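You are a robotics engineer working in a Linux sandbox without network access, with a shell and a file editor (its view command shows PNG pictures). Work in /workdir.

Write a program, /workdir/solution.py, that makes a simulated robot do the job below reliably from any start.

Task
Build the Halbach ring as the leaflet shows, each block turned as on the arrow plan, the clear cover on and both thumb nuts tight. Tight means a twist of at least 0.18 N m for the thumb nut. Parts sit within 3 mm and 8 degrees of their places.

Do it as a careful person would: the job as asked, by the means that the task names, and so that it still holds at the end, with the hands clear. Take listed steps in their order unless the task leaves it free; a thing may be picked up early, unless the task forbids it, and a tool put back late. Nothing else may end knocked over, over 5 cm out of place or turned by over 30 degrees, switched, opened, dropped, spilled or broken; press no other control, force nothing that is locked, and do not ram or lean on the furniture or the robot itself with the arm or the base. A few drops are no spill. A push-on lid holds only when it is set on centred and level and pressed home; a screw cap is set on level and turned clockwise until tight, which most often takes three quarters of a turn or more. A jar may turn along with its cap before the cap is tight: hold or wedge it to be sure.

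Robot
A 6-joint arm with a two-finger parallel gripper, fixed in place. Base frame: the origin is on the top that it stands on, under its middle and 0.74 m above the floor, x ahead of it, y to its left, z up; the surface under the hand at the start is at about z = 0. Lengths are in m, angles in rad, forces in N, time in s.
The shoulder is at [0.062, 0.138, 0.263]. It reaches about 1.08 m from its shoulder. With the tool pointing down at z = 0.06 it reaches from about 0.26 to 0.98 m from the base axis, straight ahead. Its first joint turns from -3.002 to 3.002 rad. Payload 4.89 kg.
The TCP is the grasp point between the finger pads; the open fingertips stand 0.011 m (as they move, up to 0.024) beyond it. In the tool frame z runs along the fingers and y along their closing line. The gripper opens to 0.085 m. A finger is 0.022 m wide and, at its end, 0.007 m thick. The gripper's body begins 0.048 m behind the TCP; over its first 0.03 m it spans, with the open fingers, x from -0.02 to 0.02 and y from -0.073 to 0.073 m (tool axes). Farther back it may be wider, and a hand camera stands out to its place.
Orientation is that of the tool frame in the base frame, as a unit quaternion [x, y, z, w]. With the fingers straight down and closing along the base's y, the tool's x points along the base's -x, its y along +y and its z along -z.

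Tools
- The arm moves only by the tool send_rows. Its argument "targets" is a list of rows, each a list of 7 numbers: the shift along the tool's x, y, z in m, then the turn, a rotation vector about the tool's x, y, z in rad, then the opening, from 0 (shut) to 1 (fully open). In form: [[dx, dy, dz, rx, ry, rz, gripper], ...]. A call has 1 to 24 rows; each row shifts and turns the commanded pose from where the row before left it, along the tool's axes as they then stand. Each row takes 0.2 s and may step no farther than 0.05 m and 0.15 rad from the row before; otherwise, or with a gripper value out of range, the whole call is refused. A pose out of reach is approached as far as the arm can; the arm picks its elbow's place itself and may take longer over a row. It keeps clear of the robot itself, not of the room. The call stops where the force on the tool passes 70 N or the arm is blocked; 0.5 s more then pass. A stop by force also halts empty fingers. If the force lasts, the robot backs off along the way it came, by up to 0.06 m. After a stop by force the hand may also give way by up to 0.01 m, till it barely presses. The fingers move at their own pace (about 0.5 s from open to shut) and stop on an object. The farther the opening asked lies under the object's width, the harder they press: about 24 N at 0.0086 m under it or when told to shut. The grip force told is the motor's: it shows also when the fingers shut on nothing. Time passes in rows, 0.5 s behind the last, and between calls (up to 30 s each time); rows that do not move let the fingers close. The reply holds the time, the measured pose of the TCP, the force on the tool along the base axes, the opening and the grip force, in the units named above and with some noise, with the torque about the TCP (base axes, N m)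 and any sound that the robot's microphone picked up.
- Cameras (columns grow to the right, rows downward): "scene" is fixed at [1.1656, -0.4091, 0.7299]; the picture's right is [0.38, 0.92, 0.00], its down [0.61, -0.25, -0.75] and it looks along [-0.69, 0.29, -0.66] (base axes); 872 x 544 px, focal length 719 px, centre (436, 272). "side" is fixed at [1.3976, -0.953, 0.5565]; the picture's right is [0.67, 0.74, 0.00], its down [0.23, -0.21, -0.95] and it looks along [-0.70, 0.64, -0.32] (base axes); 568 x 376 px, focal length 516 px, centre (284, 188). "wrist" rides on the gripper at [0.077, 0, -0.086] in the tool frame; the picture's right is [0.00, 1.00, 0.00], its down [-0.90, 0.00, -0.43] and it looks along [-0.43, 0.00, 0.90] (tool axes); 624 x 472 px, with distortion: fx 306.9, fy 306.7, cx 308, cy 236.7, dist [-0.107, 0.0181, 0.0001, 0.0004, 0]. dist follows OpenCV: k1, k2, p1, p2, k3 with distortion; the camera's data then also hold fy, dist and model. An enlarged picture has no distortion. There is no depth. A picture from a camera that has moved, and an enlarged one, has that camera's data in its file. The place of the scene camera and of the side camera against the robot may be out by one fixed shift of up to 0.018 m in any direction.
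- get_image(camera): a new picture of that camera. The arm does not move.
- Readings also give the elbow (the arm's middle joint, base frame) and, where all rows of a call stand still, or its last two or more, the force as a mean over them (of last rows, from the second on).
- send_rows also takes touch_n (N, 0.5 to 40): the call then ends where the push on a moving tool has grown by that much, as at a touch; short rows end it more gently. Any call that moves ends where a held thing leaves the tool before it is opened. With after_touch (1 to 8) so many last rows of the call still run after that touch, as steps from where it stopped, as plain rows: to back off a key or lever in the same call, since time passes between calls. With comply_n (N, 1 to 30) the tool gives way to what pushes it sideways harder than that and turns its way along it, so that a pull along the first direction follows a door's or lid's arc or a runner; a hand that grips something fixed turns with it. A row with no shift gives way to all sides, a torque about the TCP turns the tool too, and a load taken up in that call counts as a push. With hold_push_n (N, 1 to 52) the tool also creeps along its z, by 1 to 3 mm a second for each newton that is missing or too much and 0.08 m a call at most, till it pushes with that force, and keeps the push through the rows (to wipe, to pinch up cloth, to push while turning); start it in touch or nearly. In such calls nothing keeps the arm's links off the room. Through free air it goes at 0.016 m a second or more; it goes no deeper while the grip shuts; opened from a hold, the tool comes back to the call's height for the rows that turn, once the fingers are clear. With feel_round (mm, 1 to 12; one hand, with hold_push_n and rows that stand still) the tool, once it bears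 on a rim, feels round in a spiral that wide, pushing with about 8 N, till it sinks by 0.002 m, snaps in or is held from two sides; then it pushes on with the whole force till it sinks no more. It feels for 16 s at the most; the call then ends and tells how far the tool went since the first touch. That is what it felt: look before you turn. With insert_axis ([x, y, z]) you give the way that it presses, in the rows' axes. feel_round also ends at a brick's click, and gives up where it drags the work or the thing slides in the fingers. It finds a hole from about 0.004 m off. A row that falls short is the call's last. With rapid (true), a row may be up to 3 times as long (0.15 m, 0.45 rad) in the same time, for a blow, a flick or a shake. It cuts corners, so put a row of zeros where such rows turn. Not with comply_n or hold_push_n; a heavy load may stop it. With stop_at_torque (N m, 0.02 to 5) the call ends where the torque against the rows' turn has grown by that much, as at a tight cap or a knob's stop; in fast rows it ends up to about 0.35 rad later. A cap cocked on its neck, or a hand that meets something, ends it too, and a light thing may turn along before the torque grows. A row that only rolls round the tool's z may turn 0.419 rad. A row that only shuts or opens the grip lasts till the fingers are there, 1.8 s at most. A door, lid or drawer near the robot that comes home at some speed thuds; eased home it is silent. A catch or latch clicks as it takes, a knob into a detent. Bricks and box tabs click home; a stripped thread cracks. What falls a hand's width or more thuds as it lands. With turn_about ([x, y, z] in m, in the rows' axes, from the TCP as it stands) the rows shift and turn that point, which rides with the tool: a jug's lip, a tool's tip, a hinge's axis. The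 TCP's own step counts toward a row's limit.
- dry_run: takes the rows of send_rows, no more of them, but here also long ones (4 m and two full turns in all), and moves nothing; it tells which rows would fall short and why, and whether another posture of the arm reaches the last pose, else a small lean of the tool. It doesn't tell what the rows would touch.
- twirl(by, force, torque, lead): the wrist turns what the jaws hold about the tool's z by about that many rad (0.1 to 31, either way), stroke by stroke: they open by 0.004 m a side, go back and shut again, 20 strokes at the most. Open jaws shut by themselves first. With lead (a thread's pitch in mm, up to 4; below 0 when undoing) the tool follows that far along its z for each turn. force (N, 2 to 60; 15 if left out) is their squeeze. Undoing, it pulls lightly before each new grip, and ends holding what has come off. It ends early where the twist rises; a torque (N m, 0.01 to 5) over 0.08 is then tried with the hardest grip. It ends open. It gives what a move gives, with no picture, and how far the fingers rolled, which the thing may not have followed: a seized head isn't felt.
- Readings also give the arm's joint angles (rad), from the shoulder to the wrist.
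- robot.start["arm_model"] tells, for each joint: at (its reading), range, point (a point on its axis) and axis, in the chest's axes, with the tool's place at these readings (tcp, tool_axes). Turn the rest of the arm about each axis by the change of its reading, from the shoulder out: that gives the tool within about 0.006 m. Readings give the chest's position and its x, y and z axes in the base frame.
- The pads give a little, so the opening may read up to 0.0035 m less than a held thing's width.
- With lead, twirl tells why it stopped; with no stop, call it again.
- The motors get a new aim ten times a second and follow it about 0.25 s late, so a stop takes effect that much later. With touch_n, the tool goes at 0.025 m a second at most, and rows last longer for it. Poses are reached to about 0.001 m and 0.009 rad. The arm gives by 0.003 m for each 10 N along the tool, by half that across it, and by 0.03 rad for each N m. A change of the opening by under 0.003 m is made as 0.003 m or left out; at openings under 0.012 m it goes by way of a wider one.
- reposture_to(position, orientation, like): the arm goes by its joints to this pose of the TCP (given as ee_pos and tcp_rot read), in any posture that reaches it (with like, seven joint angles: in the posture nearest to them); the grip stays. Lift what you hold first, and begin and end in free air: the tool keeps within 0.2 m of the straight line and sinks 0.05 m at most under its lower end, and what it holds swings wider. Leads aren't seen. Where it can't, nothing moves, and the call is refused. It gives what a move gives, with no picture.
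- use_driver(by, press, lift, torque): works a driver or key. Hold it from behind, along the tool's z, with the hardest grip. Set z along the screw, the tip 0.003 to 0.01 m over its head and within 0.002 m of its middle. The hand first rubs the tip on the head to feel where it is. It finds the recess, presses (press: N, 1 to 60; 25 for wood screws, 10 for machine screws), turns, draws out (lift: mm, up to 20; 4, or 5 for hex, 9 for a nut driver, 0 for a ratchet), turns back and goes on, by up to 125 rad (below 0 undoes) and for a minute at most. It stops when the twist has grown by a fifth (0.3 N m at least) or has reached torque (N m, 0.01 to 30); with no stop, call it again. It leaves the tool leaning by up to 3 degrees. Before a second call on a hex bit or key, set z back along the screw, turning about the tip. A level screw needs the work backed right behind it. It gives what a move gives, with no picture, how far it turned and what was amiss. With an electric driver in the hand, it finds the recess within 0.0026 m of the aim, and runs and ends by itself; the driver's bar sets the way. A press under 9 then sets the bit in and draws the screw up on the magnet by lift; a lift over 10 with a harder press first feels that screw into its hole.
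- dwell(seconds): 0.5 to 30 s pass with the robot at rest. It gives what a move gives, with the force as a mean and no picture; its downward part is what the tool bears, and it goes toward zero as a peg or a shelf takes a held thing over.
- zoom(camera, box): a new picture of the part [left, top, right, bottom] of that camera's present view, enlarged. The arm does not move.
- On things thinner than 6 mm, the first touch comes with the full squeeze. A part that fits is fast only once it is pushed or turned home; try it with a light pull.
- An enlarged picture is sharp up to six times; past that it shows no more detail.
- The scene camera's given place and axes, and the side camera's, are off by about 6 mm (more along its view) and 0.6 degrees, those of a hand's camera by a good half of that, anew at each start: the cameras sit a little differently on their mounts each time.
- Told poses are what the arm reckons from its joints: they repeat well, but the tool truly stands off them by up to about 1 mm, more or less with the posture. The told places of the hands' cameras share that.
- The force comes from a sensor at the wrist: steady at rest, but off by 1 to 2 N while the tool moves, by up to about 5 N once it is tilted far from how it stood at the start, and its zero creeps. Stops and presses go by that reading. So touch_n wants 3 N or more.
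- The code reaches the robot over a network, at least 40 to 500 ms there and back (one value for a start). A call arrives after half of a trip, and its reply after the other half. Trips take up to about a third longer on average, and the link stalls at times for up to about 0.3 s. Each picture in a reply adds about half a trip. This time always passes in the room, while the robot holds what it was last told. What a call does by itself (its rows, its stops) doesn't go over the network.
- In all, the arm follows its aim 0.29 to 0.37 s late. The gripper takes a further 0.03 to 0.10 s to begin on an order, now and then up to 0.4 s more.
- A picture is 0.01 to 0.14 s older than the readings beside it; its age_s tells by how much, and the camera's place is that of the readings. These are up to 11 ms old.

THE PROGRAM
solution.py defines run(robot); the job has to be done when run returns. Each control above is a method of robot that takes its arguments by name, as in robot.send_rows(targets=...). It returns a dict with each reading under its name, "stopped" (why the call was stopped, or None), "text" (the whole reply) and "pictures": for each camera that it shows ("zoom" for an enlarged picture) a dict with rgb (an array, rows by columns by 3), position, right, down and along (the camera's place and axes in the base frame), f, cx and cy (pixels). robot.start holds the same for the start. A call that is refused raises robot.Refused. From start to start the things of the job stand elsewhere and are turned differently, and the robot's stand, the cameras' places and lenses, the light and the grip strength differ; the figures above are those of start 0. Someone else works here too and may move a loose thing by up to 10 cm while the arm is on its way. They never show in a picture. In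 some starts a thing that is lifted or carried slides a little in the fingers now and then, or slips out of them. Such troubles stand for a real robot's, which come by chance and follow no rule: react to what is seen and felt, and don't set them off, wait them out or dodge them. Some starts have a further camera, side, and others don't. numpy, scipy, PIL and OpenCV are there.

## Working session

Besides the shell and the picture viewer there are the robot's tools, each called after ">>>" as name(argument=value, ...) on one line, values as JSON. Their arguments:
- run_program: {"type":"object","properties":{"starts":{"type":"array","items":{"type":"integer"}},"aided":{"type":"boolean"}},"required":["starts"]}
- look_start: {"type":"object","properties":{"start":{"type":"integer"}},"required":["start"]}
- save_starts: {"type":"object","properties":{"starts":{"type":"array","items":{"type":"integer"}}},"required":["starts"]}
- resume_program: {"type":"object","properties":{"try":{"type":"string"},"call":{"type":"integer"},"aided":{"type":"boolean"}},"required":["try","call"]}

Start 0 reads:
t: 0.0
ee_pos: [0.5196, 0.1278, 0.2858]
tcp_rot: [0.0, 1.0, 0.0, 0.0]
ft_force: [0.0, 0.0, 0.0]
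ft_torque: [0.0, 0.0, 0.0]
finger_gap: 0.0853
grasp_force: 0.0
joint angles: [-0.014, 0.0, 0.0, 1.991, 1.991, 1.571, -0.014]
elbow: [0.0599, 0.0072, 0.6881]
chest position: [0.0, 0.0001, 0.263]
chest axes: [[1.0, 0.0, 0.0], [0.0, 1.0, 0.0], [0.0, 0.0, 1.0]]
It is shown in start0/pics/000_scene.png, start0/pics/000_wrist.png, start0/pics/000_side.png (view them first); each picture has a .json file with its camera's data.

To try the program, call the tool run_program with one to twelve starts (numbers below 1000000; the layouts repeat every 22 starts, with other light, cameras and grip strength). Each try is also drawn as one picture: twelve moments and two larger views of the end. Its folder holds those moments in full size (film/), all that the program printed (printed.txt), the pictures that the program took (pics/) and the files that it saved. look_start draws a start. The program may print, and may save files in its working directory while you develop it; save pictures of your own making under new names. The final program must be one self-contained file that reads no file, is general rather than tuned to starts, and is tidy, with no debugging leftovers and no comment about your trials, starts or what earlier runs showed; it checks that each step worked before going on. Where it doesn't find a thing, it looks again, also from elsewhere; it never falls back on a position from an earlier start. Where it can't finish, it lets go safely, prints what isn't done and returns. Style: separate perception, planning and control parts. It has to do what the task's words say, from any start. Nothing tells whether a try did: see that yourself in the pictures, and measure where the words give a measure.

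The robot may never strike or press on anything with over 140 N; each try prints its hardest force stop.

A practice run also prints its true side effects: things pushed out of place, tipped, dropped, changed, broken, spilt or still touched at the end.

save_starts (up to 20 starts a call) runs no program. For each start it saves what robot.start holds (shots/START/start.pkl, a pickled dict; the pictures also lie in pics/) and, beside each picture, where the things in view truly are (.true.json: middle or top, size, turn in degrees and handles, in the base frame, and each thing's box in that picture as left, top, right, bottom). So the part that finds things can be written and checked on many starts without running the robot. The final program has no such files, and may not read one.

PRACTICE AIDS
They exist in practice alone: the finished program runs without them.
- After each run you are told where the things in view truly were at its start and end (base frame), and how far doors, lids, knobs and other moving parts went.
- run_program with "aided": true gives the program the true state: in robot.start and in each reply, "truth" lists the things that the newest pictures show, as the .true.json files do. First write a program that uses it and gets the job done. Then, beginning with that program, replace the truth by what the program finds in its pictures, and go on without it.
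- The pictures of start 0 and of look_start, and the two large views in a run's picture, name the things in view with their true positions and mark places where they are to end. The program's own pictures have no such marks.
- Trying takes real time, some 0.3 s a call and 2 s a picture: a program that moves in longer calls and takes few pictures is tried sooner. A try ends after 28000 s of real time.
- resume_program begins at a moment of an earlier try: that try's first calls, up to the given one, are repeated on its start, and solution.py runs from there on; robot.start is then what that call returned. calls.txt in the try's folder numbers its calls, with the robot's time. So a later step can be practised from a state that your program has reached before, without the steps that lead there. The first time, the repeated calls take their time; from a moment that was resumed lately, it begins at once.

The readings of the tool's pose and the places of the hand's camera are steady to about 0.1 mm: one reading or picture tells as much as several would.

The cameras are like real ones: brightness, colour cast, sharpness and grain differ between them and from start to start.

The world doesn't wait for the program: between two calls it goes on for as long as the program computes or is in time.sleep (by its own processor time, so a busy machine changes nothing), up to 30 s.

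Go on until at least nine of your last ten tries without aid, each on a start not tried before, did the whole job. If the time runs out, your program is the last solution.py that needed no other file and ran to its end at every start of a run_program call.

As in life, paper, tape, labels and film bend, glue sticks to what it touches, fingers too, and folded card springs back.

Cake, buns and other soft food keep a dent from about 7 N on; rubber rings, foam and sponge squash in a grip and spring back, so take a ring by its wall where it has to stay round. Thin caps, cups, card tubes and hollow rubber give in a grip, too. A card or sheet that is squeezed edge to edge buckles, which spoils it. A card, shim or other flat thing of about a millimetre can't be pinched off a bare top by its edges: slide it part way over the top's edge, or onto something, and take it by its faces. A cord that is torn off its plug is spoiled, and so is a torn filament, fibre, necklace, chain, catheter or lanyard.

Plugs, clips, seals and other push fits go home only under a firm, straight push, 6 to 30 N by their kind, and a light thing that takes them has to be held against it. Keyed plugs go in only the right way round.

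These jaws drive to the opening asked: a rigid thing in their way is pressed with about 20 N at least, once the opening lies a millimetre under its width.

```bash
cd /workdir; ls -laR . | head -50; for f in start0/pics/*.json; do echo $f; cat $f; echo; done; nproc; free -g; python3 -c "import cv2, scipy, numpy; print(cv2.__version__, scipy.__version__, numpy.__version__)"
```

```text
.:
total 16
drwxr-xr-x  4 agent agent 4096 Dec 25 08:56 .
drwxr-xr-x 22 root  root  4096 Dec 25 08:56 ..
drwxr-xr-x  2 agent agent 4096 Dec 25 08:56 pics
drwxr-xr-x  3 agent agent 4096 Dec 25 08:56 start0

./pics:
total 8
drwxr-xr-x 2 agent agent 4096 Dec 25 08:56 .
drwxr-xr-x 4 agent agent 4096 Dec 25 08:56 ..

./start0:
total 12
drwxr-xr-x 3 agent agent 4096 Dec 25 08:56 .
drwxr-xr-x 4 agent agent 4096 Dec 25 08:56 ..
drwxr-xr-x 2 agent agent 4096 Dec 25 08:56 pics

./start0/pics:
total 1384
drwxr-xr-x 2 agent agent   4096 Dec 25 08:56 .
drwxr-xr-x 3 agent agent   4096 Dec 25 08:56 ..
-rw-r--r-- 1 agent agent    197 Jan  1  1970 000_scene.json
-rw-r--r-- 1 agent agent 649486 Jan  1  1970 000_scene.png
-rw-r--r-- 1 agent agent    196 Jan  1  1970 000_side.json
-rw-r--r-- 1 agent agent 345537 Jan  1  1970 000_side.png
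-rw-r--r-- 1 agent agent    272 Jan  1  1970 000_wrist.json
-rw-r--r-- 1 agent agent 393858 Jan  1  1970 000_wrist.png
start0/pics/000_scene.json
{"position": [1.1656, -0.4091, 0.7299], "right": [0.3818, 0.9243, 0.0], "down": [0.6127, -0.2531, -0.7487], "along": [-0.692, 0.2858, -0.6629], "f": 718.7, "cx": 436.0, "cy": 272.0, "age_s": 0.073}
start0/pics/000_side.json
{"position": [1.3976, -0.953, 0.5565], "right": [0.672, 0.7406, 0.0], "down": [0.2346, -0.2129, -0.9485], "along": [-0.7024, 0.6374, -0.3168], "f": 516.5, "cx": 284.0, "cy": 188.0, "age_s": 0.079}
start0/pics/000_wrist.json
{"position": [0.4424, 0.1267, 0.3716], "right": [-0.0006, 1.0, 0.0006], "down": [0.9029, 0.0003, 0.4299], "along": [0.4299, 0.0008, -0.9029], "f": 306.9, "cx": 308.0, "cy": 236.7, "fy": 306.7, "dist": [-0.107, 0.0181, 0.0001, 0.0004, 0], "model": "radial", "age_s": 0.093}
2
               total        used        free      shared  buff/cache   available
Mem:               3           0           3           0           0           3
Swap:              0           0           0
4.12.0 1.16.1 2.3.5
```

View /workdir/start0/pics/000_scene.png

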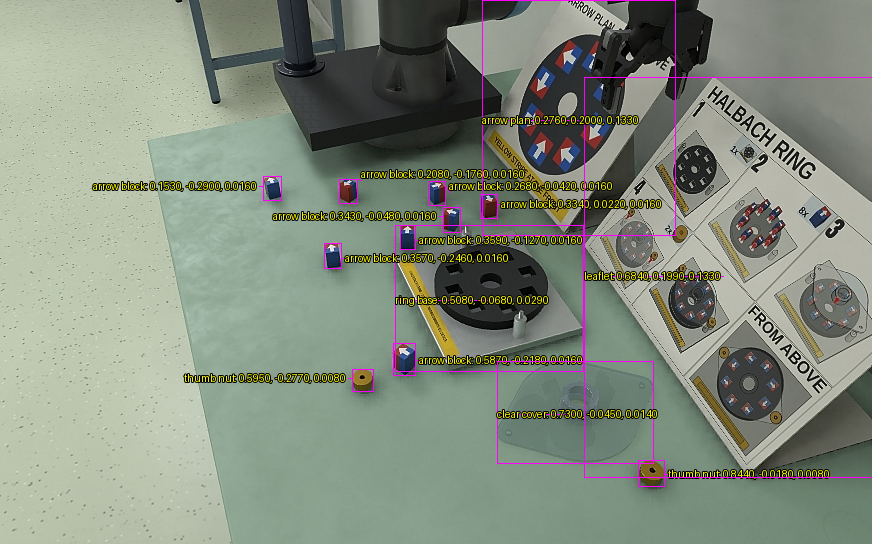

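View /workdir/start0/pics/000_wrist.png

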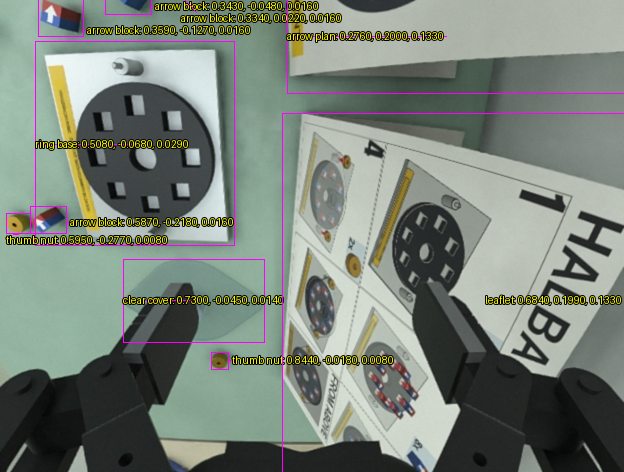

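View /workdir/start0/pics/000_side.png

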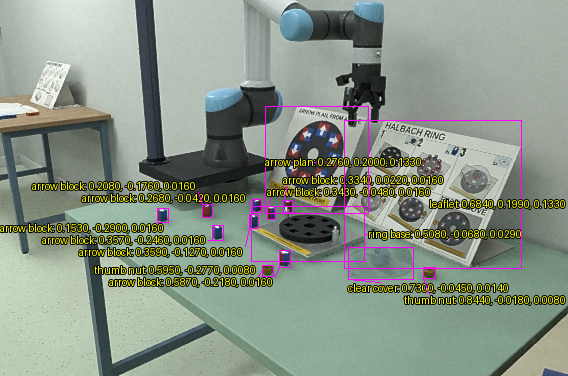

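>>> save_starts(starts=[0,1,2,3,4,5,6,7,8,9,10,11,12,13,14,15,16,17,18,19])

```text
shots/0: start.pkl, pics/000_scene.true.json, pics/000_wrist.true.json, pics/000_side.true.json
shots/1: start.pkl, pics/000_scene.true.json, pics/000_wrist.true.json, pics/000_side.true.json
shots/2: start.pkl, pics/000_scene.true.json, pics/000_wrist.true.json, pics/000_side.true.json
shots/3: start.pkl, pics/000_scene.true.json, pics/000_wrist.true.json, pics/000_side.true.json
shots/4: start.pkl, pics/000_scene.true.json, pics/000_wrist.true.json, pics/000_side.true.json
shots/5: start.pkl, pics/000_scene.true.json, pics/000_wrist.true.json, pics/000_side.true.json
shots/6: start.pkl, pics/000_scene.true.json, pics/000_wrist.true.json, pics/000_side.true.json
shots/7: start.pkl, pics/000_scene.true.json, pics/000_wrist.true.json, pics/000_side.true.json
shots/8: start.pkl, pics/000_scene.true.json, pics/000_wrist.true.json, pics/000_side.true.json
shots/9: start.pkl, pics/000_scene.true.json, pics/000_wrist.true.json, pics/000_side.true.json
shots/10: start.pkl, pics/000_scene.true.json, pics/000_wrist.true.json, pics/000_side.true.json
shots/11: start.pkl, pics/000_scene.true.json, pics/000_wrist.true.json, pics/000_side.true.json
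start 12: the simulator could not run this start; take another
shots/13: start.pkl, pics/000_scene.true.json, pics/000_wrist.true.json, pics/000_side.true.json
shots/14: start.pkl, pics/000_scene.true.json, pics/000_wrist.true.json, pics/000_side.true.json
shots/15: start.pkl, pics/000_scene.true.json, pics/000_wrist.true.json, pics/000_side.true.json
shots/16: start.pkl, pics/000_scene.true.json, pics/000_wrist.true.json, pics/000_side.true.json
shots/17: start.pkl, pics/000_scene.true.json, pics/000_wrist.true.json, pics/000_side.true.json
shots/18: start.pkl, pics/000_scene.true.json, pics/000_wrist.true.json, pics/000_side.true.json
shots/19: start.pkl, pics/000_scene.true.json, pics/000_wrist.true.json, pics/000_side.true.json
```

```bash
cd /workdir; ls -R shots | head -40
```

```text
shots:
0
1
10
11
13
14
15
16
17
18
19
2
3
4
5
6
7
8
9

shots/0:
pics
start.pkl

shots/0/pics:
000_scene.json
000_scene.png
000_scene.true.json
000_side.json
000_side.png
000_side.true.json
000_wrist.json
000_wrist.png
000_wrist.true.json

shots/1:
pics
start.pkl
```

```bash
cd /workdir; cat shots/0/pics/000_scene.true.json; echo; python3 -c "
import pickle
s=pickle.load(open('shots/0/start.pkl','rb'))
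for k,v in s.items():
    if k=='pictures':
        for c,p in v.items(): print(c,{a:(b if a!='rgb' else b.shape) for a,b in p.items()})
    else: print(k,v)
"
```

```text
{"time_s": 0.0, "things": [{"name": "ring base", "centre": [0.508, -0.068, 0.029], "size": [0.224, 0.196, 0.058], "yaw": -2.0, "tilt": 0, "foot_top_z": [0.0, 0.058], "box": [395, 225, 583, 371]}, {"name": "arrow block", "centre": [0.268, -0.042, 0.016], "size": [0.02, 0.02, 0.032], "yaw": 6.0, "tilt": 0, "foot_top_z": [0.0, 0.032], "box": [429, 181, 445, 205]}, {"name": "arrow block", "centre": [0.343, -0.048, 0.016], "size": [0.02, 0.02, 0.032], "yaw": 134.0, "tilt": 0, "foot_top_z": [0.0, 0.032], "box": [443, 207, 460, 232]}, {"name": "arrow block", "centre": [0.587, -0.218, 0.016], "size": [0.02, 0.02, 0.032], "yaw": 119.0, "tilt": 0, "foot_top_z": [0.0, 0.032], "box": [393, 343, 415, 375]}, {"name": "arrow block", "centre": [0.153, -0.29, 0.016], "size": [0.02, 0.02, 0.032], "yaw": 95.0, "tilt": 0, "foot_top_z": [0.0, 0.032], "box": [263, 176, 281, 200]}, {"name": "arrow block", "centre": [0.208, -0.176, 0.016], "size": [0.02, 0.02, 0.032], "yaw": -148.0, "tilt": 0, "foot_top_z": [0.0, 0.032], "box": [339, 179, 357, 203]}, {"name": "arrow block", "centre": [0.357, -0.246, 0.016], "size": [0.02, 0.02, 0.032], "yaw": 81.0, "tilt": 0, "foot_top_z": [0.0, 0.032], "box": [324, 243, 341, 268]}, {"name": "arrow block", "centre": [0.334, 0.022, 0.016], "size": [0.02, 0.02, 0.032], "yaw": -94.0, "tilt": 0, "foot_top_z": [0.0, 0.032], "box": [480, 194, 497, 218]}, {"name": "arrow block", "centre": [0.359, -0.127, 0.016], "size": [0.02, 0.02, 0.032], "yaw": 66.0, "tilt": 0, "foot_top_z": [0.0, 0.032], "box": [400, 225, 415, 249]}, {"name": "clear cover", "centre": [0.73, -0.045, 0.014], "size": [0.216, 0.15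, 0.028], "yaw": 90.0, "tilt": 0, "foot_top_z": [0.0, 0.028], "box": [497, 361, 653, 463]}, {"name": "thumb nut", "centre": [0.844, -0.018, 0.008], "size": [0.026, 0.026, 0.016], "yaw": 150.0, "tilt": 0, "foot_top_z": [0.0, 0.016], "box": [638, 460, 664, 486]}, {"name": "thumb nut", "centre": [0.595, -0.277, 0.008], "size": [0.026, 0.026, 0.016], "yaw": -162.0, "tilt": 0, "foot_top_z": [0.0, 0.016], "box": [352, 369, 373, 391]}, {"name": "leaflet", "centre": [0.684, 0.199, 0.133], "size": [0.42, 0.193, 0.265], "yaw": -5.0, "tilt": 0, "foot_top_z": [0.0, 0.265], "box": [584, 77, 872, 477]}, {"name": "arrow plan", "centre": [0.276, 0.2, 0.133], "size": [0.3, 0.183, 0.265], "yaw": 0.0, "tilt": 0, "foot_top_z": [0.0, 0.265], "box": [482, 0, 675, 235]}]}
stopped None
text t: 0.0
ee_pos: [0.5196, 0.1278, 0.2858]
tcp_rot: [0.0, 1.0, 0.0, 0.0]
ft_force: [0.0, 0.0, 0.0]
ft_torque: [0.0, 0.0, 0.0]
finger_gap: 0.0853
grasp_force: 0.0
joint angles: [-0.014, 0.0, 0.0, 1.991, 1.991, 1.571, -0.014]
elbow: [0.0599, 0.0072, 0.6881]
chest position: [0.0, 0.0001, 0.263]
chest axes: [[1.0, 0.0, 0.0], [0.0, 1.0, 0.0], [0.0, 0.0, 1.0]]
t 0.0
ee_pos [0.5196, 0.1278, 0.2858]
tcp_rot [0.0, 1.0, 0.0, 0.0]
ft_force [0.0, 0.0, 0.0]
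ft_torque [0.0, 0.0, 0.0]
finger_gap 0.0853
grasp_force 0.0
joint angles [-0.014, 0.0, 0.0, 1.991, 1.991, 1.571, -0.014]
elbow [0.0599, 0.0072, 0.6881]
chest position [0.0, 0.0001, 0.263]
chest axes [[1.0, 0.0, 0.0], [0.0, 1.0, 0.0], [0.0, 0.0, 1.0]]
scene {'position': array([ 1.1656, -0.4091,  0.7299]), 'right': array([0.3818, 0.9243, 0.    ]), 'down': array([ 0.6127, -0.2531, -0.7487]), 'along': array([-0.692 ,  0.2858, -0.6629]), 'f': 718.7, 'cx': 436.0, 'cy': 272.0, 'age_s': 0.073, 'rgb': (544, 872, 3)}
wrist {'position': array([0.4424, 0.1267, 0.3716]), 'right': array([-6.e-04,  1.e+00,  6.e-04]), 'down': array([9.029e-01, 3.000e-04, 4.299e-01]), 'along': array([ 4.299e-01,  8.000e-04, -9.029e-01]), 'f': 306.9, 'cx': 308.0, 'cy': 236.7, 'fy': 306.7, 'dist': array([-1.07e-01,  1.81e-02,  1.00e-04,  4.00e-04,  0.00e+00]), 'model': 'radial', 'age_s': 0.093, 'rgb': (472, 624, 3)}
side {'position': array([ 1.3976, -0.953 ,  0.5565]), 'right': array([0.672 , 0.7406, 0.    ]), 'down': array([ 0.2346, -0.2129, -0.9485]), 'along': array([-0.7024,  0.6374, -0.3168]), 'f': 516.5, 'cx': 284.0, 'cy': 188.0, 'age_s': 0.079, 'rgb': (376, 568, 3)}
arm_model {'at': [-0.01361, 0.0, 0.0, 1.99177, 1.99194, 1.57097, -0.01379], 'range': [[-2.96706, 2.96706], [-1.65806, 1.95477], [0.0, 0.0], [0.03491, 2.86234], [-1.15192, 4.76475], [-2.96706, 2.96706], [-3.05433, 3.05433]], 'point': [[0.06, 0.0, 0.0], [0.0619, 0.138, 0.0], [0.0619, 0.138, 0.0], [0.0601, 0.007, 0.425], [0.4178, 0.0021, 0.2648], [0.4196, 0.1291, 0.2648], [0.5196, 0.1277, 0.1648]], 'axis': [[0.0, 0.0, 1.0], [0.0136, 0.9999, 0.0], [0.0, 0.0, 0.0], [0.0136, 0.9999, 0.0], [-0.0136, -0.9999, 0.0], [-0.9999, 0.0136, -0.0001], [0.0001, -0.0001, -1.0]], 'slides': [False, False, False, False, False, False, False], 'tcp': [0.5196, 0.1277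, 0.0228], 'tool_axes': [[-1.0, -0.0002, -0.0001], [-0.0002, 1.0, -0.0001], [0.0001, -0.0001, -1.0]]}
```

```bash
cd /workdir; mkdir -p tmp; cat > tmp/mont.py <<'E'
import cv2, numpy as np, sys
def mont(files,cols,w,out):
    ims=[]
    for f in files:
        im=cv2.imread(f) if isinstance(f,str) else f
        h=int(im.shape[0]*w/im.shape[1]); im=cv2.resize(im,(w,h),interpolation=cv2.INTER_AREA if w<im.shape[1] else cv2.INTER_CUBIC)
        if isinstance(f,str): cv2.putText(im,f[-32:],(3,14),0,0.45,(0,255,255),1)
        ims.append(im)
    H=max(i.shape[0] for i in ims)
    ims=[np.pad(i,((0,H-i.shape[0]),(0,0),(0,0))) for i in ims]
    while len(ims)%cols: ims.append(np.zeros_like(ims[0]))
    cv2.imwrite(out,np.vstack([np.hstack(ims[i:i+cols]) for i in range(0,len(ims),cols)]))
if __name__=='__main__':
    mont(sys.argv[4:],int(sys.argv[1]),int(sys.argv[2]),sys.argv[3])
E
python3 tmp/mont.py 3 640 tmp/m1.png shots/{0,1,2,3,4,5,6,7,8}/pics/000_scene.png; python3 tmp/mont.py 3 640 tmp/m2.png shots/{9,10,11,13,14,15,16,17,18}/pics/000_scene.png
```

```text
(no output)
```

View /workdir/tmp/m1.png

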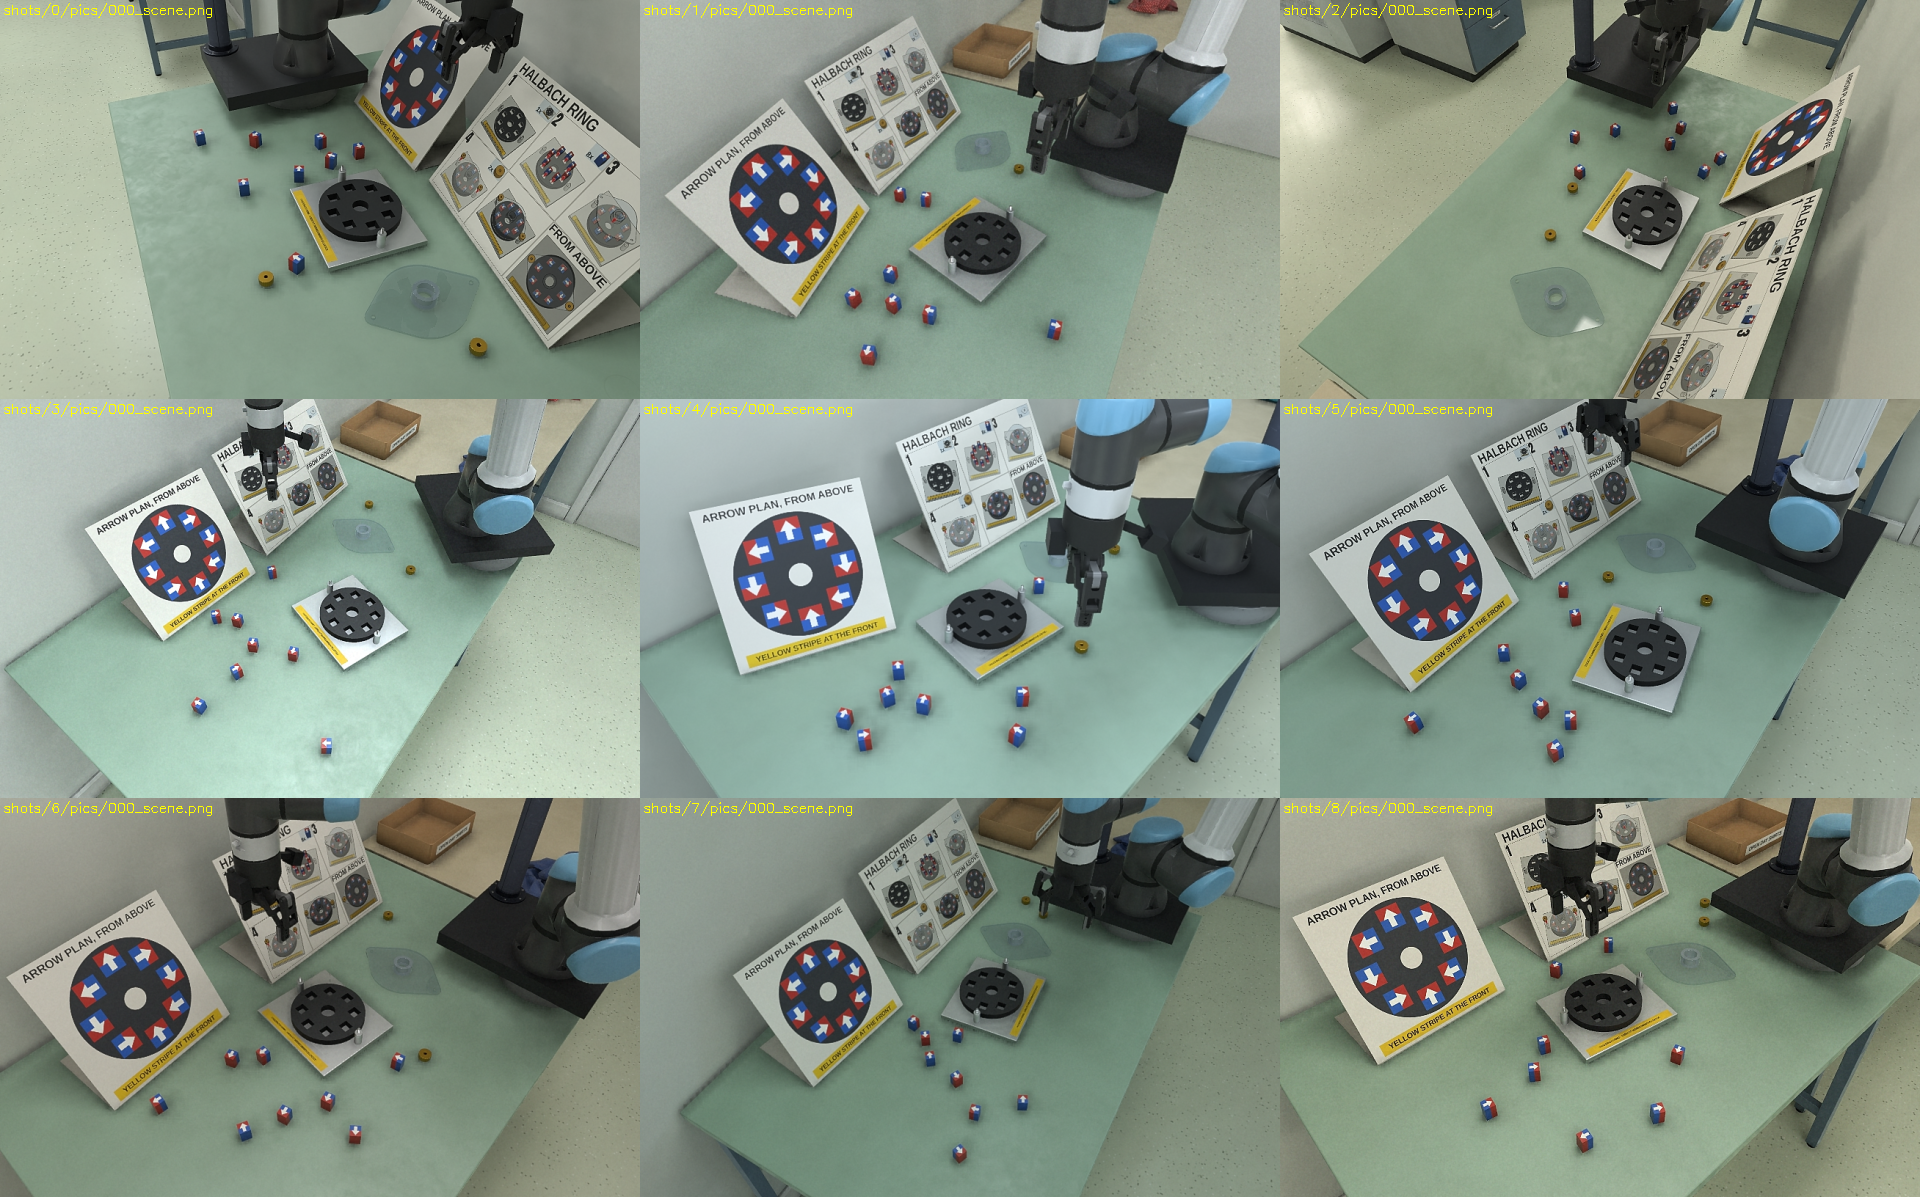

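View /workdir/tmp/m2.png

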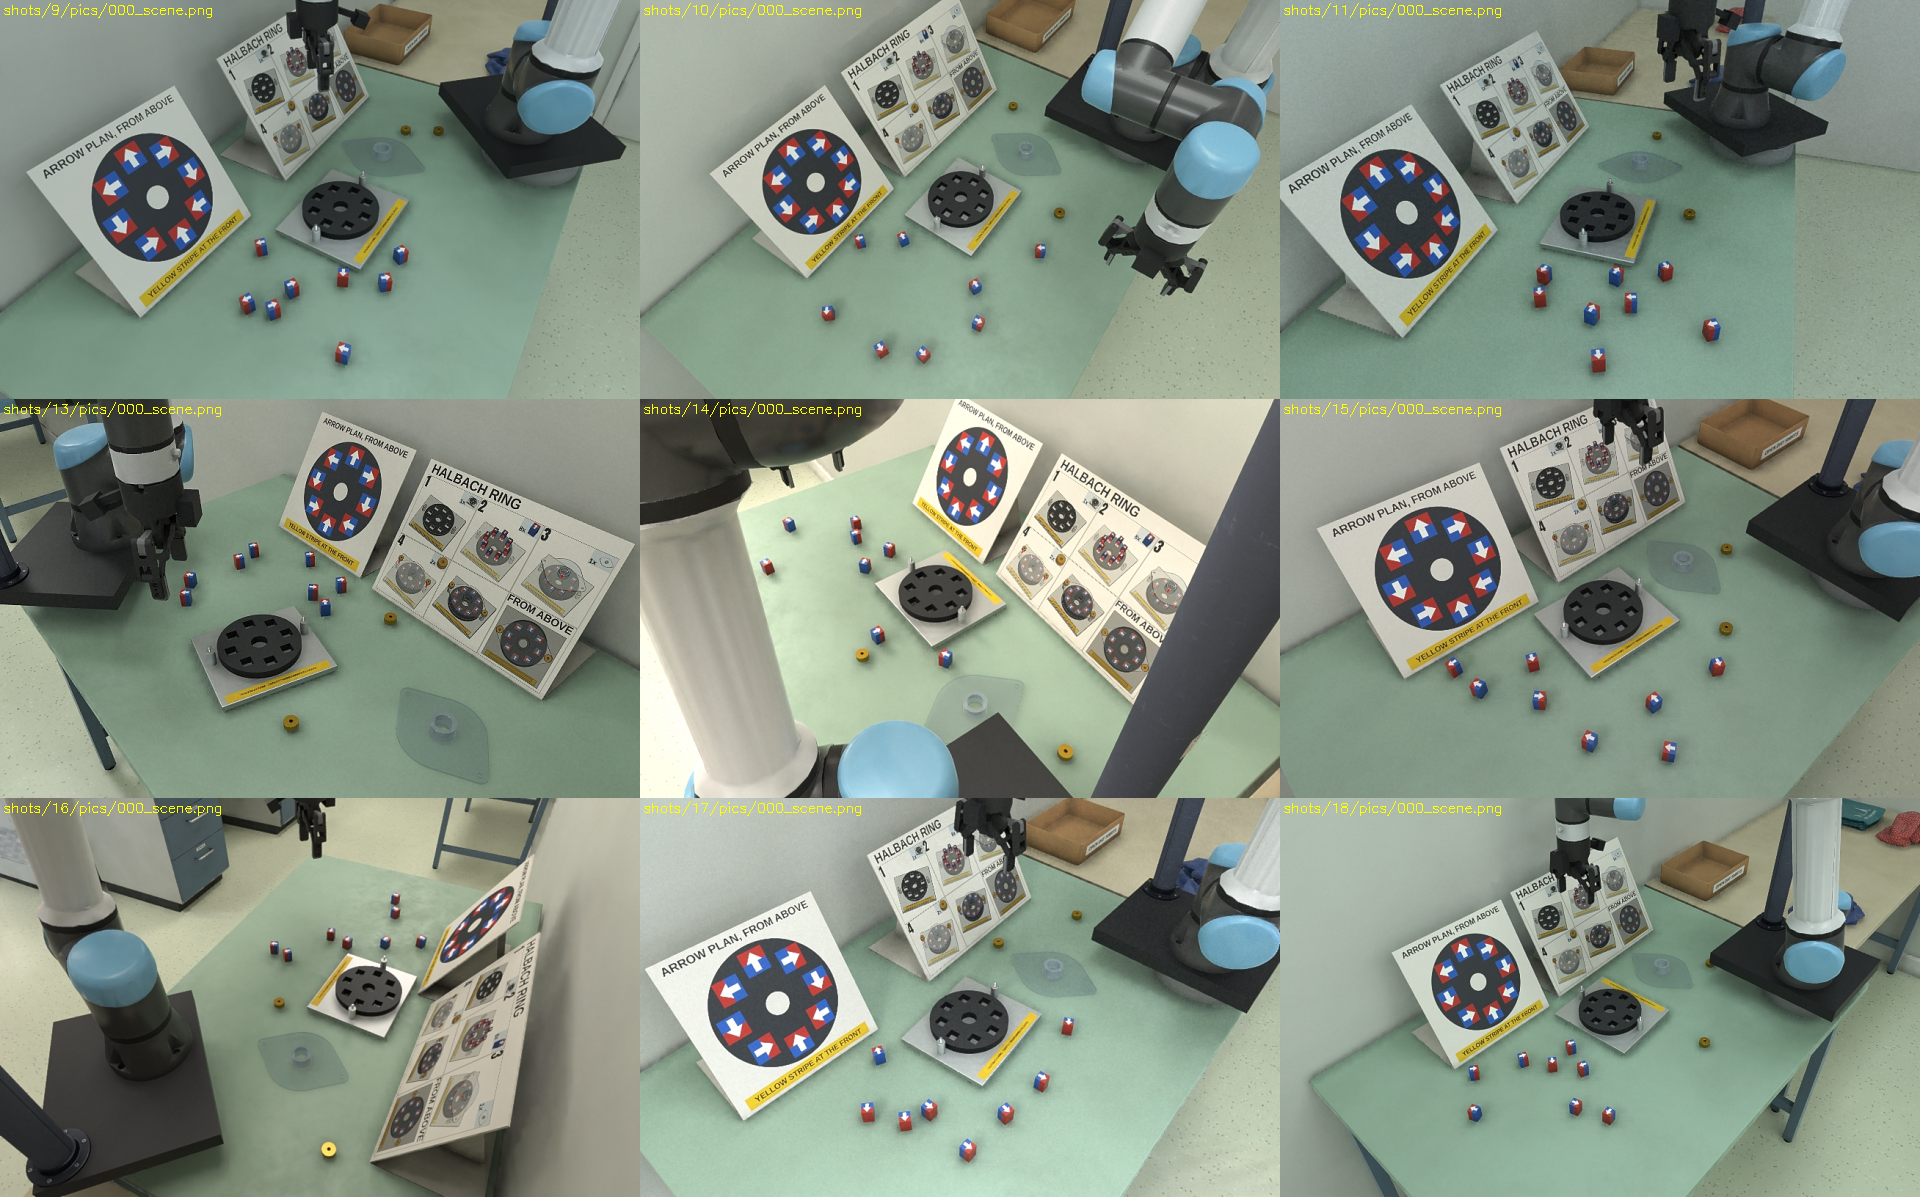

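```bash
cd /workdir; python3 - <<'E'
import json,pickle,glob,numpy as np
for s in [0,1,2,3,4,5,6,7,8,9,10,11,13,14,15,16,17,18,19]:
    st=pickle.load(open(f'shots/{s}/start.pkl','rb'))
    th={}
    things=[]
    for c in ['scene','wrist','side']:
        try: t=json.load(open(f'shots/{s}/pics/000_{c}.true.json'))['things']
        except: continue
        for x in t:
            k=(x['name'],tuple(x['centre']))
            if k not in th: th[k]=x
    print('==',s,st['ee_pos'],st['tcp_rot'],st['joint angles'],st['chest position'],[k for k in st if k in('scene','side','wrist')], st['scene']['position'],st['scene']['f'],st['scene']['rgb'].shape,st['wrist']['rgb'].shape,st['wrist']['f'])
    names={}
    for k,x in th.items(): names.setdefault(x['name'],[]).append((x['centre'][0],x['centre'][1],x['centre'][2],x['yaw']))
    for n,v in names.items(): print('   ',n,v if n!='arrow block' else (len(v),[round(float(np.hypot(a[0],a[1])),2) for a in v]))
E
```

```text
Traceback (most recent call last):
  File "<stdin>", line 12, in <module>
KeyError: 'scene'
```

```bash
cd /workdir; cat > solution.py <<'E'
import cv2, numpy as np
def run(robot):
    for i,b in enumerate([[560,80,872,400],[580,60,760,240],[680,150,860,330],[590,200,770,380],[660,290,860,480],[480,0,680,240],[390,215,590,375],[490,350,670,495],[330,335,430,400]]):
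        r=robot.zoom(camera='scene',box=b)
        p=r['pictures']['zoom']
        print({k:(v if k!='rgb' else v.shape) for k,v in p.items()}, r['t'])
    print(r.keys()); print(r['text'])
    print(robot.start.keys())
    print([a for a in dir(robot) if not a.startswith('_')])
E
```

```text
(no output)
```

>>> run_program(starts=[0], aided=true)

```text
start 0: the program crashed; ended at 0 s after 1 calls; force stops 0; side effects: none; picture: runs/002_start0/film.png
truly, at the start (base frame, m): ring base middle [0.508, -0.068, 0.029], turned -2.0 degrees; arrow block middle [0.268, -0.042, 0.016], turned 6.0 degrees; arrow block middle [0.343, -0.048, 0.016], turned 134.0 degrees; arrow block middle [0.587, -0.218, 0.016], turned 119.0 degrees; arrow block middle [0.153, -0.29, 0.016], turned 95.0 degrees; arrow block middle [0.208, -0.176, 0.016], turned -148.0 degrees; arrow block middle [0.357, -0.246, 0.016], turned 81.0 degrees; arrow block middle [0.334, 0.022, 0.016], turned -94.0 degrees; arrow block middle [0.359, -0.127, 0.016], turned 66.0 degrees; clear cover middle [0.73, -0.045, 0.014], turned 90.0 degrees; thumb nut middle [0.844, -0.018, 0.008], turned 150.0 degrees; thumb nut middle [0.595, -0.277, 0.008], turned -162.0 degrees; leaflet middle [0.684, 0.199, 0.133], turned -5.0 degrees; arrow plan middle [0.276, 0.2, 0.133], turned 0.0 degrees
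truly, at the end (base frame, m): ring base middle [0.508, -0.068, 0.029], turned -2.0 degrees; arrow block middle [0.268, -0.042, 0.016], turned 6.0 degrees; arrow block middle [0.343, -0.048, 0.016], turned 134.0 degrees; arrow block middle [0.587, -0.218, 0.016], turned 119.0 degrees; arrow block middle [0.153, -0.29, 0.016], turned 95.0 degrees; arrow block middle [0.208, -0.176, 0.016], turned -148.0 degrees; arrow block middle [0.357, -0.246, 0.016], turned 81.0 degrees; arrow block middle [0.334, 0.022, 0.016], turned -94.0 degrees; arrow block middle [0.359, -0.127, 0.016], turned 66.0 degrees; clear cover middle [0.73, -0.045, 0.014], turned 90.0 degrees; thumb nut middle [0.844, -0.018, 0.008], turned 150.0 degrees; thumb nut middle [0.595, -0.277, 0.008], turned -162.0 degrees; leaflet middle [0.684, 0.199, 0.133], turned -5.0 degrees; arrow plan middle [0.276, 0.2, 0.133], turned 0.0 degrees
Traceback (most recent call last):
  File "solution.py", line 6, in run
    print({k:(v if k!='rgb' else v.shape) for k,v in p.items()}, r['t'])
                                                                 ~^^^^^
KeyError: 't'
```

```bash
cd /workdir; python3 - <<'E'
import json,pickle,glob,numpy as np
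for s in [0,1,2,3,4,5,6,7,8,9,10,11,13,14,15,16,17,18,19]:
    st=pickle.load(open(f'shots/{s}/start.pkl','rb'))
    th={}
    things=[]
    for c in ['scene','wrist','side']:
        try: t=json.load(open(f'shots/{s}/pics/000_{c}.true.json'))['things']
        except: continue
        for x in t:
            k=(x['name'],tuple(x['centre']))
            if k not in th: th[k]=x
    P=st['pictures']
    print('==',s,st['ee_pos'],st['tcp_rot'],st['joint angles'],st['chest position'],list(P), P['scene']['position'],P['scene']['f'],P['scene']['rgb'].shape,P['wrist']['rgb'].shape,P['wrist']['f'])
    names={}
    for k,x in th.items(): names.setdefault(x['name'],[]).append((x['centre'][0],x['centre'][1],x['yaw']))
    print('   ','; '.join(f"{n} {v if n!='arrow block' else (len(v),[round(float(np.hypot(a[0],a[1])),2) for a in v])}" for n,v in names.items()))
E
ls -R runs; cat runs/002_start0/printed.txt
```

```text
== 0 [0.5196, 0.1278, 0.2858] [0.0, 1.0, 0.0, 0.0] [-0.014, 0.0, 0.0, 1.991, 1.991, 1.571, -0.014] [0.0, 0.0001, 0.263] ['scene', 'wrist', 'side'] [ 1.1656 -0.4091  0.7299] 718.7 (544, 872, 3) (472, 624, 3) 306.9
    ring base [(0.508, -0.068, -2.0)]; arrow block (8, [0.27, 0.35, 0.63, 0.33, 0.27, 0.43, 0.33, 0.38]); clear cover [(0.73, -0.045, 90.0)]; thumb nut [(0.844, -0.018, 150.0), (0.595, -0.277, -162.0)]; leaflet [(0.684, 0.199, -5.0)]; arrow plan [(0.276, 0.2, 0.0)]
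== 1 [0.077, 0.4377, 0.3204] [-0.001, 1.0, 0.0, 0.0] [1.222, -0.133, 0.0, 2.019, 1.887, 1.571, 1.22] [0.0, 0.0001, 0.2631] ['scene', 'wrist', 'side'] [-0.0538  0.963   0.716 ] 594.6 (544, 872, 3) (472, 624, 3) 306.9
    ring base [(0.202, 0.403, 77.0)]; arrow block (8, [0.73, 0.76, 0.64, 0.5, 0.65, 0.67, 0.53, 0.56]); clear cover [(0.343, 0.094, 81.0)]; thumb nut [(0.223, 0.131, -171.0), (0.209, -0.109, 143.0)]
== 2 [0.231, -0.3757, 0.3198] [0.0, 1.0, 0.0, 0.0] [-1.475, -0.199, 0.0, 2.075, 1.876, 1.571, -1.475] [-0.0, -0.0, 0.2629] ['scene', 'wrist', 'side'] [ 0.4546 -1.0453  0.8016] 562.7 (544, 872, 3) (472, 624, 3) 306.9
    ring base [(0.27, -0.504, -90.0)]; arrow block (8, [0.37, 0.22, 0.35, 0.47, 0.47, 0.44, 0.3, 0.3]); clear cover [(0.209, -0.779, 3.0)]; thumb nut [(0.114, -0.658, 124.0), (0.084, -0.516, -86.0)]; arrow plan [(0.504, -0.232, -90.0)]
== 3 [0.5939, 0.0142, 0.268] [0.0, 1.0, 0.0, 0.0] [-0.227, 0.154, 0.0, 1.874, 2.028, 1.571, -0.227] [0.0, -0.0001, 0.2631] ['scene', 'wrist', 'side'] [0.59   0.8314 0.8431] 572.7 (544, 872, 3) (472, 624, 3) 306.9
    ring base [(0.436, 0.228, 117.0)]; arrow block (8, [0.74, 0.66, 0.73, 0.76, 0.79, 0.62, 0.78, 0.89]); clear cover [(0.337, -0.078, -45.0)]; thumb nut [(0.29, -0.212, 109.0), (0.237, 0.086, 89.0)]; arrow plan [(0.831, 0.068, -139.0)]; leaflet [(0.55, -0.244, -133.0)]
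== 4 [0.402, 0.3412, 0.2673] [0.0, 1.0, -0.001, -0.001] [0.503, 0.037, 0.0, 2.005, 2.04, 1.571, 0.503] [0.0002, 0.0, 0.263] ['scene', 'wrist', 'side'] [0.5623 0.9221 0.7775] 747.3 (544, 872, 3) (472, 624, 3) 306.9
    ring base [(0.511, 0.13, -141.0)]; arrow block (8, [0.76, 0.71, 0.56, 0.73, 0.62, 0.84, 0.4, 0.83]); clear cover [(0.349, -0.093, -43.0)]; thumb nut [(0.211, -0.135, -92.0), (0.337, 0.187, 31.0)]
== 5 [0.2444, -0.4012, 0.2579] [0.0, 1.0, 0.0, 0.0] [-1.449, -0.054, 0.0, 2.124, 2.07, 1.571, -1.449] [-0.0001, 0.0001, 0.2629] ['scene', 'wrist', 'side'] [1.0454 0.1805 0.809 ] 700.5 (544, 872, 3) (472, 624, 3) 306.9
    ring base [(0.477, -0.149, 15.0)]; arrow block (8, [0.73, 0.75, 0.7, 0.58, 0.73, 0.57, 0.73, 0.93]); clear cover [(0.183, -0.299, -86.0)]; thumb nut [(0.264, -0.115, 145.0), (0.331, -0.332, 27.0)]; leaflet [(0.221, -0.555, 177.0)]
== 6 [0.5229, -0.3778, 0.264] [0.0, 1.0, 0.0, 0.001] [-0.911, 0.3, 0.0, 1.7, 2.0, 1.569, -0.913] [0.0002, 0.0, 0.2631] ['scene', 'wrist', 'side'] [0.9616 0.1495 0.8287] 665.0 (544, 872, 3) (472, 624, 3) 306.9
    ring base [(0.457, -0.291, 82.0)]; arrow block (8, [0.69, 0.71, 0.78, 0.9, 0.46, 0.75, 0.63, 0.63]); clear cover [(0.217, -0.256, -92.0)]; thumb nut [(0.394, -0.076, -161.0), (0.08, -0.398, 128.0)]; arrow plan [(0.736, -0.539, -177.0)]; leaflet [(0.244, -0.547, 179.0)]
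== 7 [0.453, -0.0725, 0.2985] [-0.001, 1.0, -0.001, 0.0] [-0.524, -0.215, 0.0, 2.145, 1.932, 1.573, -0.525] [0.0, 0.0, 0.263] ['scene', 'wrist', 'side'] [1.3175 0.1844 1.0395] 747.3 (544, 872, 3) (472, 624, 3) 306.9
    ring base [(0.488, -0.204, -174.0)]; arrow block (8, [0.77, 0.9, 0.77, 0.73, 0.74, 0.75, 0.81, 0.68]); clear cover [(0.27, -0.255, -90.0)]; thumb nut [(0.134, -0.231, 25.0), (0.103, -0.302, 172.0)]
== 8 [0.599, -0.1814, 0.2521] [0.0, 1.0, 0.0, 0.0] [-0.562, 0.25, 0.0, 1.801, 2.051, 1.571, -0.562] [0.0001, 0.0, 0.263] ['scene', 'wrist', 'side'] [1.0916 0.4302 0.8122] 747.3 (544, 872, 3) (472, 624, 3) 306.9
    ring base [(0.538, -0.163, 172.0)]; arrow block (8, [0.78, 0.53, 0.66, 0.5, 0.63, 0.87, 0.72, 0.76]); clear cover [(0.288, -0.152, -69.0)]; thumb nut [(0.145, -0.23, -143.0), (0.078, -0.283, 134.0)]; arrow plan [(0.811, -0.44, -177.0)]; leaflet [(0.321, -0.471, -179.0)]
== 9 [0.5081, -0.0502, 0.2629] [0.001, 1.0, 0.0, 0.001] [-0.414, -0.038, 0.0, 2.096, 2.058, 1.569, -0.412] [0.0, -0.0, 0.2632] ['scene', 'wrist', 'side'] [0.7034 0.7787 0.7431] 660.1 (544, 872, 3) (472, 624, 3) 306.9
    ring base [(0.488, 0.092, -136.0)]; arrow block (8, [0.69, 0.68, 0.73, 0.76, 0.55, 0.59, 0.47, 0.7]); clear cover [(0.344, -0.085, -44.0)]; thumb nut [(0.174, -0.139, 176.0), (0.253, -0.163, 129.0)]; leaflet [(0.506, -0.268, -135.0)]; arrow plan [(0.85, 0.074, -137.0)]
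== 10 [0.5681, 0.1581, 0.259] [0.0, 1.0, 0.0, 0.0] [0.047, 0.161, 0.0, 1.892, 2.051, 1.571, 0.047] [0.0001, 0.0, 0.2628] ['scene', 'wrist', 'side'] [0.9919 0.1227 0.9162] 615.1 (544, 872, 3) (472, 624, 3) 306.9
    ring base [(0.473, -0.248, -180.0)]; arrow block (8, [0.49, 0.92, 0.71, 0.65, 0.83, 0.71, 0.8, 0.88]); clear cover [(0.242, -0.212, -93.0)]; thumb nut [(0.365, -0.045, 136.0), (0.11, -0.332, 97.0)]
== 11 [0.4033, 0.2114, 0.322] [0.001, 1.0, 0.0, -0.001] [0.213, -0.225, 0.0, 2.089, 1.862, 1.571, 0.215] [-0.0001, -0.0, 0.2629] ['scene', 'wrist', 'side'] [0.8746 0.8533 0.6365] 649.5 (544, 872, 3) (472, 624, 3) 306.9
    ring base [(0.524, 0.135, -133.0)]; arrow block (8, [0.74, 0.69, 0.69, 0.65, 0.78, 0.75, 0.82, 0.59]); clear cover [(0.331, -0.033, -29.0)]; thumb nut [(0.342, 0.198, -5.0), (0.21, -0.148, 127.0)]
== 13 [0.3476, -0.3949, 0.2999] [0.0, 1.0, 0.0, 0.0] [-1.22, 0.014, 0.0, 1.937, 1.951, 1.571, -1.22] [-0.0001, -0.0001, 0.263] ['scene', 'wrist', 'side'] [ 0.5981 -0.9983  0.7632] 747.3 (544, 872, 3) (472, 624, 3) 306.9
    ring base [(0.433, -0.252, 31.0)]; arrow block (8, [0.56, 0.24, 0.52, 0.5, 0.34, 0.37, 0.58, 0.27]); clear cover [(0.758, -0.408, -57.0)]; thumb nut [(0.508, -0.414, -105.0), (0.68, -0.135, 125.0)]
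== 14 [0.6258, -0.1628, 0.3125] [0.001, 1.0, 0.0, 0.0] [-0.51, 0.239, 0.0, 1.648, 1.885, 1.571, -0.508] [-0.0, 0.0001, 0.2631] ['scene', 'wrist', 'side'] [-0.1599  0.0886  0.8211] 694.9 (544, 872, 3) (472, 624, 3) 306.9
    ring base [(0.497, -0.334, 1.0)]; arrow block (8, [0.75, 0.71, 0.79, 0.5, 0.92, 0.82, 0.42, 0.87]); clear cover [(0.224, -0.228, -94.0)]; thumb nut [(0.065, -0.299, 125.0), (0.446, -0.117, -148.0)]
== 15 [0.3909, -0.3548, 0.3121] [0.0, 1.0, 0.0, 0.0] [-1.1, -0.005, 0.0, 1.925, 1.92, 1.571, -1.1] [0.0, -0.0001, 0.2629] ['scene', 'wrist', 'side'] [0.949  0.2006 0.7893] 676.3 (544, 872, 3) (472, 624, 3) 306.9
    ring base [(0.509, -0.277, 176.0)]; arrow block (8, [0.76, 0.88, 0.74, 0.59, 0.63, 0.85, 0.72, 0.44]); clear cover [(0.276, -0.28, -92.0)]; thumb nut [(0.352, -0.097, -170.0), (0.165, -0.244, 50.0)]; leaflet [(0.306, -0.524, -179.0)]; arrow plan [(0.726, -0.507, 177.0)]
== 16 [0.4838, 0.312, 0.2907] [0.0, 1.0, 0.0, -0.001] [0.377, 0.113, 0.0, 1.857, 1.969, 1.569, 0.377] [-0.0001, -0.0002, 0.2631] ['scene', 'wrist', 'side'] [ 0.2018 -0.5458  0.7242] 560.9 (544, 872, 3) (472, 624, 3) 306.9
    ring base [(0.54, 0.082, -138.0)]; arrow block (8, [0.71, 0.63, 0.79, 0.48, 0.9, 0.63, 0.84, 0.49]); clear cover [(0.335, -0.054, -47.0)]; thumb nut [(0.335, 0.116, 114.0), (0.319, -0.261, -62.0)]
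== 17 [0.349, -0.3663, 0.302] [-0.001, 1.0, -0.001, 0.0] [-1.194, -0.042, 0.0, 1.988, 1.946, 1.571, -1.196] [-0.0002, -0.0002, 0.2631] ['scene', 'wrist', 'side'] [1.0339 0.1537 0.8116] 704.3 (544, 872, 3) (472, 624, 3) 306.9
    ring base [(0.485, -0.281, -175.0)]; arrow block (8, [0.52, 0.39, 0.82, 0.77, 0.76, 0.72, 0.62, 0.71]); clear cover [(0.237, -0.253, -84.0)]; thumb nut [(0.238, -0.407, 118.0), (0.017, -0.325, 54.0)]; leaflet [(0.237, -0.55, -177.0)]
== 18 [0.3977, -0.4649, 0.2877] [0.0, 1.0, 0.0, 0.0] [-1.178, 0.227, 0.0, 1.73, 1.957, 1.571, -1.178] [-0.0001, -0.0001, 0.2629] ['scene', 'wrist', 'side'] [1.2052 0.3734 0.9715] 747.3 (544, 872, 3) (472, 624, 3) 306.9
    ring base [(0.426, -0.318, -86.0)]; arrow block (8, [0.73, 0.92, 0.66, 0.69, 0.89, 0.78, 0.72, 0.66]); clear cover [(0.194, -0.338, -92.0)]; thumb nut [(0.082, -0.25, 16.0), (0.356, -0.081, -78.0)]; leaflet [(0.264, -0.571, -178.0)]; arrow plan [(0.663, -0.553, 179.0)]
== 19 [0.6169, -0.1309, 0.3421] [0.0, 1.0, 0.0, 0.0] [-0.468, 0.18, 0.0, 1.641, 1.82, 1.571, -0.468] [-0.0001, -0.0002, 0.2628] ['scene', 'wrist', 'side'] [0.6059 0.7087 0.7884] 588.7 (544, 872, 3) (472, 624, 3) 306.9
    ring base [(0.445, 0.057, -135.0)]; arrow block (8, [0.68, 0.49, 0.74, 0.59, 0.61, 0.68, 0.56, 0.62]); clear cover [(0.289, -0.176, -38.0)]; thumb nut [(0.299, 0.16, 170.0), (0.251, 0.085, 125.0)]; leaflet [(0.519, -0.281, -136.0)]; arrow plan [(0.822, 0.057, -138.0)]
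runs:
002_start0

runs/002_start0:
calls.txt
film
film.png
pics
printed.txt
solution.py

runs/002_start0/film:
00_0s.png
01_0s.png
02_0s.png
03_0s.png
04_0s.png
05_0s.png
06_0s.png
07_0s.png
08_0s.png
09_0s.png
10_0s.png
11_0s.png

runs/002_start0/pics:
000_scene.json
000_scene.png
000_side.json
000_side.png
000_wrist.json
000_wrist.png
001_zoom.json
001_zoom.png
Traceback (most recent call last):
  File "solution.py", line 6, in run
    print({k:(v if k!='rgb' else v.shape) for k,v in p.items()}, r['t'])
                                                                 ~^^^^^
KeyError: 't'
```

```bash
cd /workdir; cat > solution.py <<'E'
import cv2, numpy as np
def run(robot):
    for i,b in enumerate([[370,70,872,420],[540,90,660,220],[600,140,740,280],[700,190,850,310],[505,180,640,310],[560,230,720,340],[650,280,810,400],[380,10,570,250],[255,275,470,430],[520,380,690,530],[370,410,430,470]]):
        r=robot.zoom(camera='scene',box=b)
        p=r['pictures']['zoom']
        print({k:(v if k!='rgb' else v.shape) for k,v in p.items()})
    print(r.keys()); print(r['text'])
    print(robot.start.keys())
    print([a for a in dir(robot) if not a.startswith('_')])
    r=robot.send_rows(targets=[[0,0,-0.02,0,0,0,1]])
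    print(r.keys(), r['pictures'].keys()); print(r['text'])
    r=robot.get_image(camera='wrist')
    print(r.keys(), r['pictures'].keys()); print(r['text'])
    r=robot.zoom(camera='wrist',box=[200,100,400,300])
    p=r['pictures']['zoom']
    print({k:(v if k!='rgb' else v.shape) for k,v in p.items()})
    r=robot.dry_run(targets=[[0,0,-0.02,0,0,0,1],[0,0,-2,0,0,0,1]])
    print(r.keys()); print(r['text'])
    r=robot.dwell(seconds=0.5)
    print(r.keys()); print(r['text'])
E
```

```text
(no output)
```

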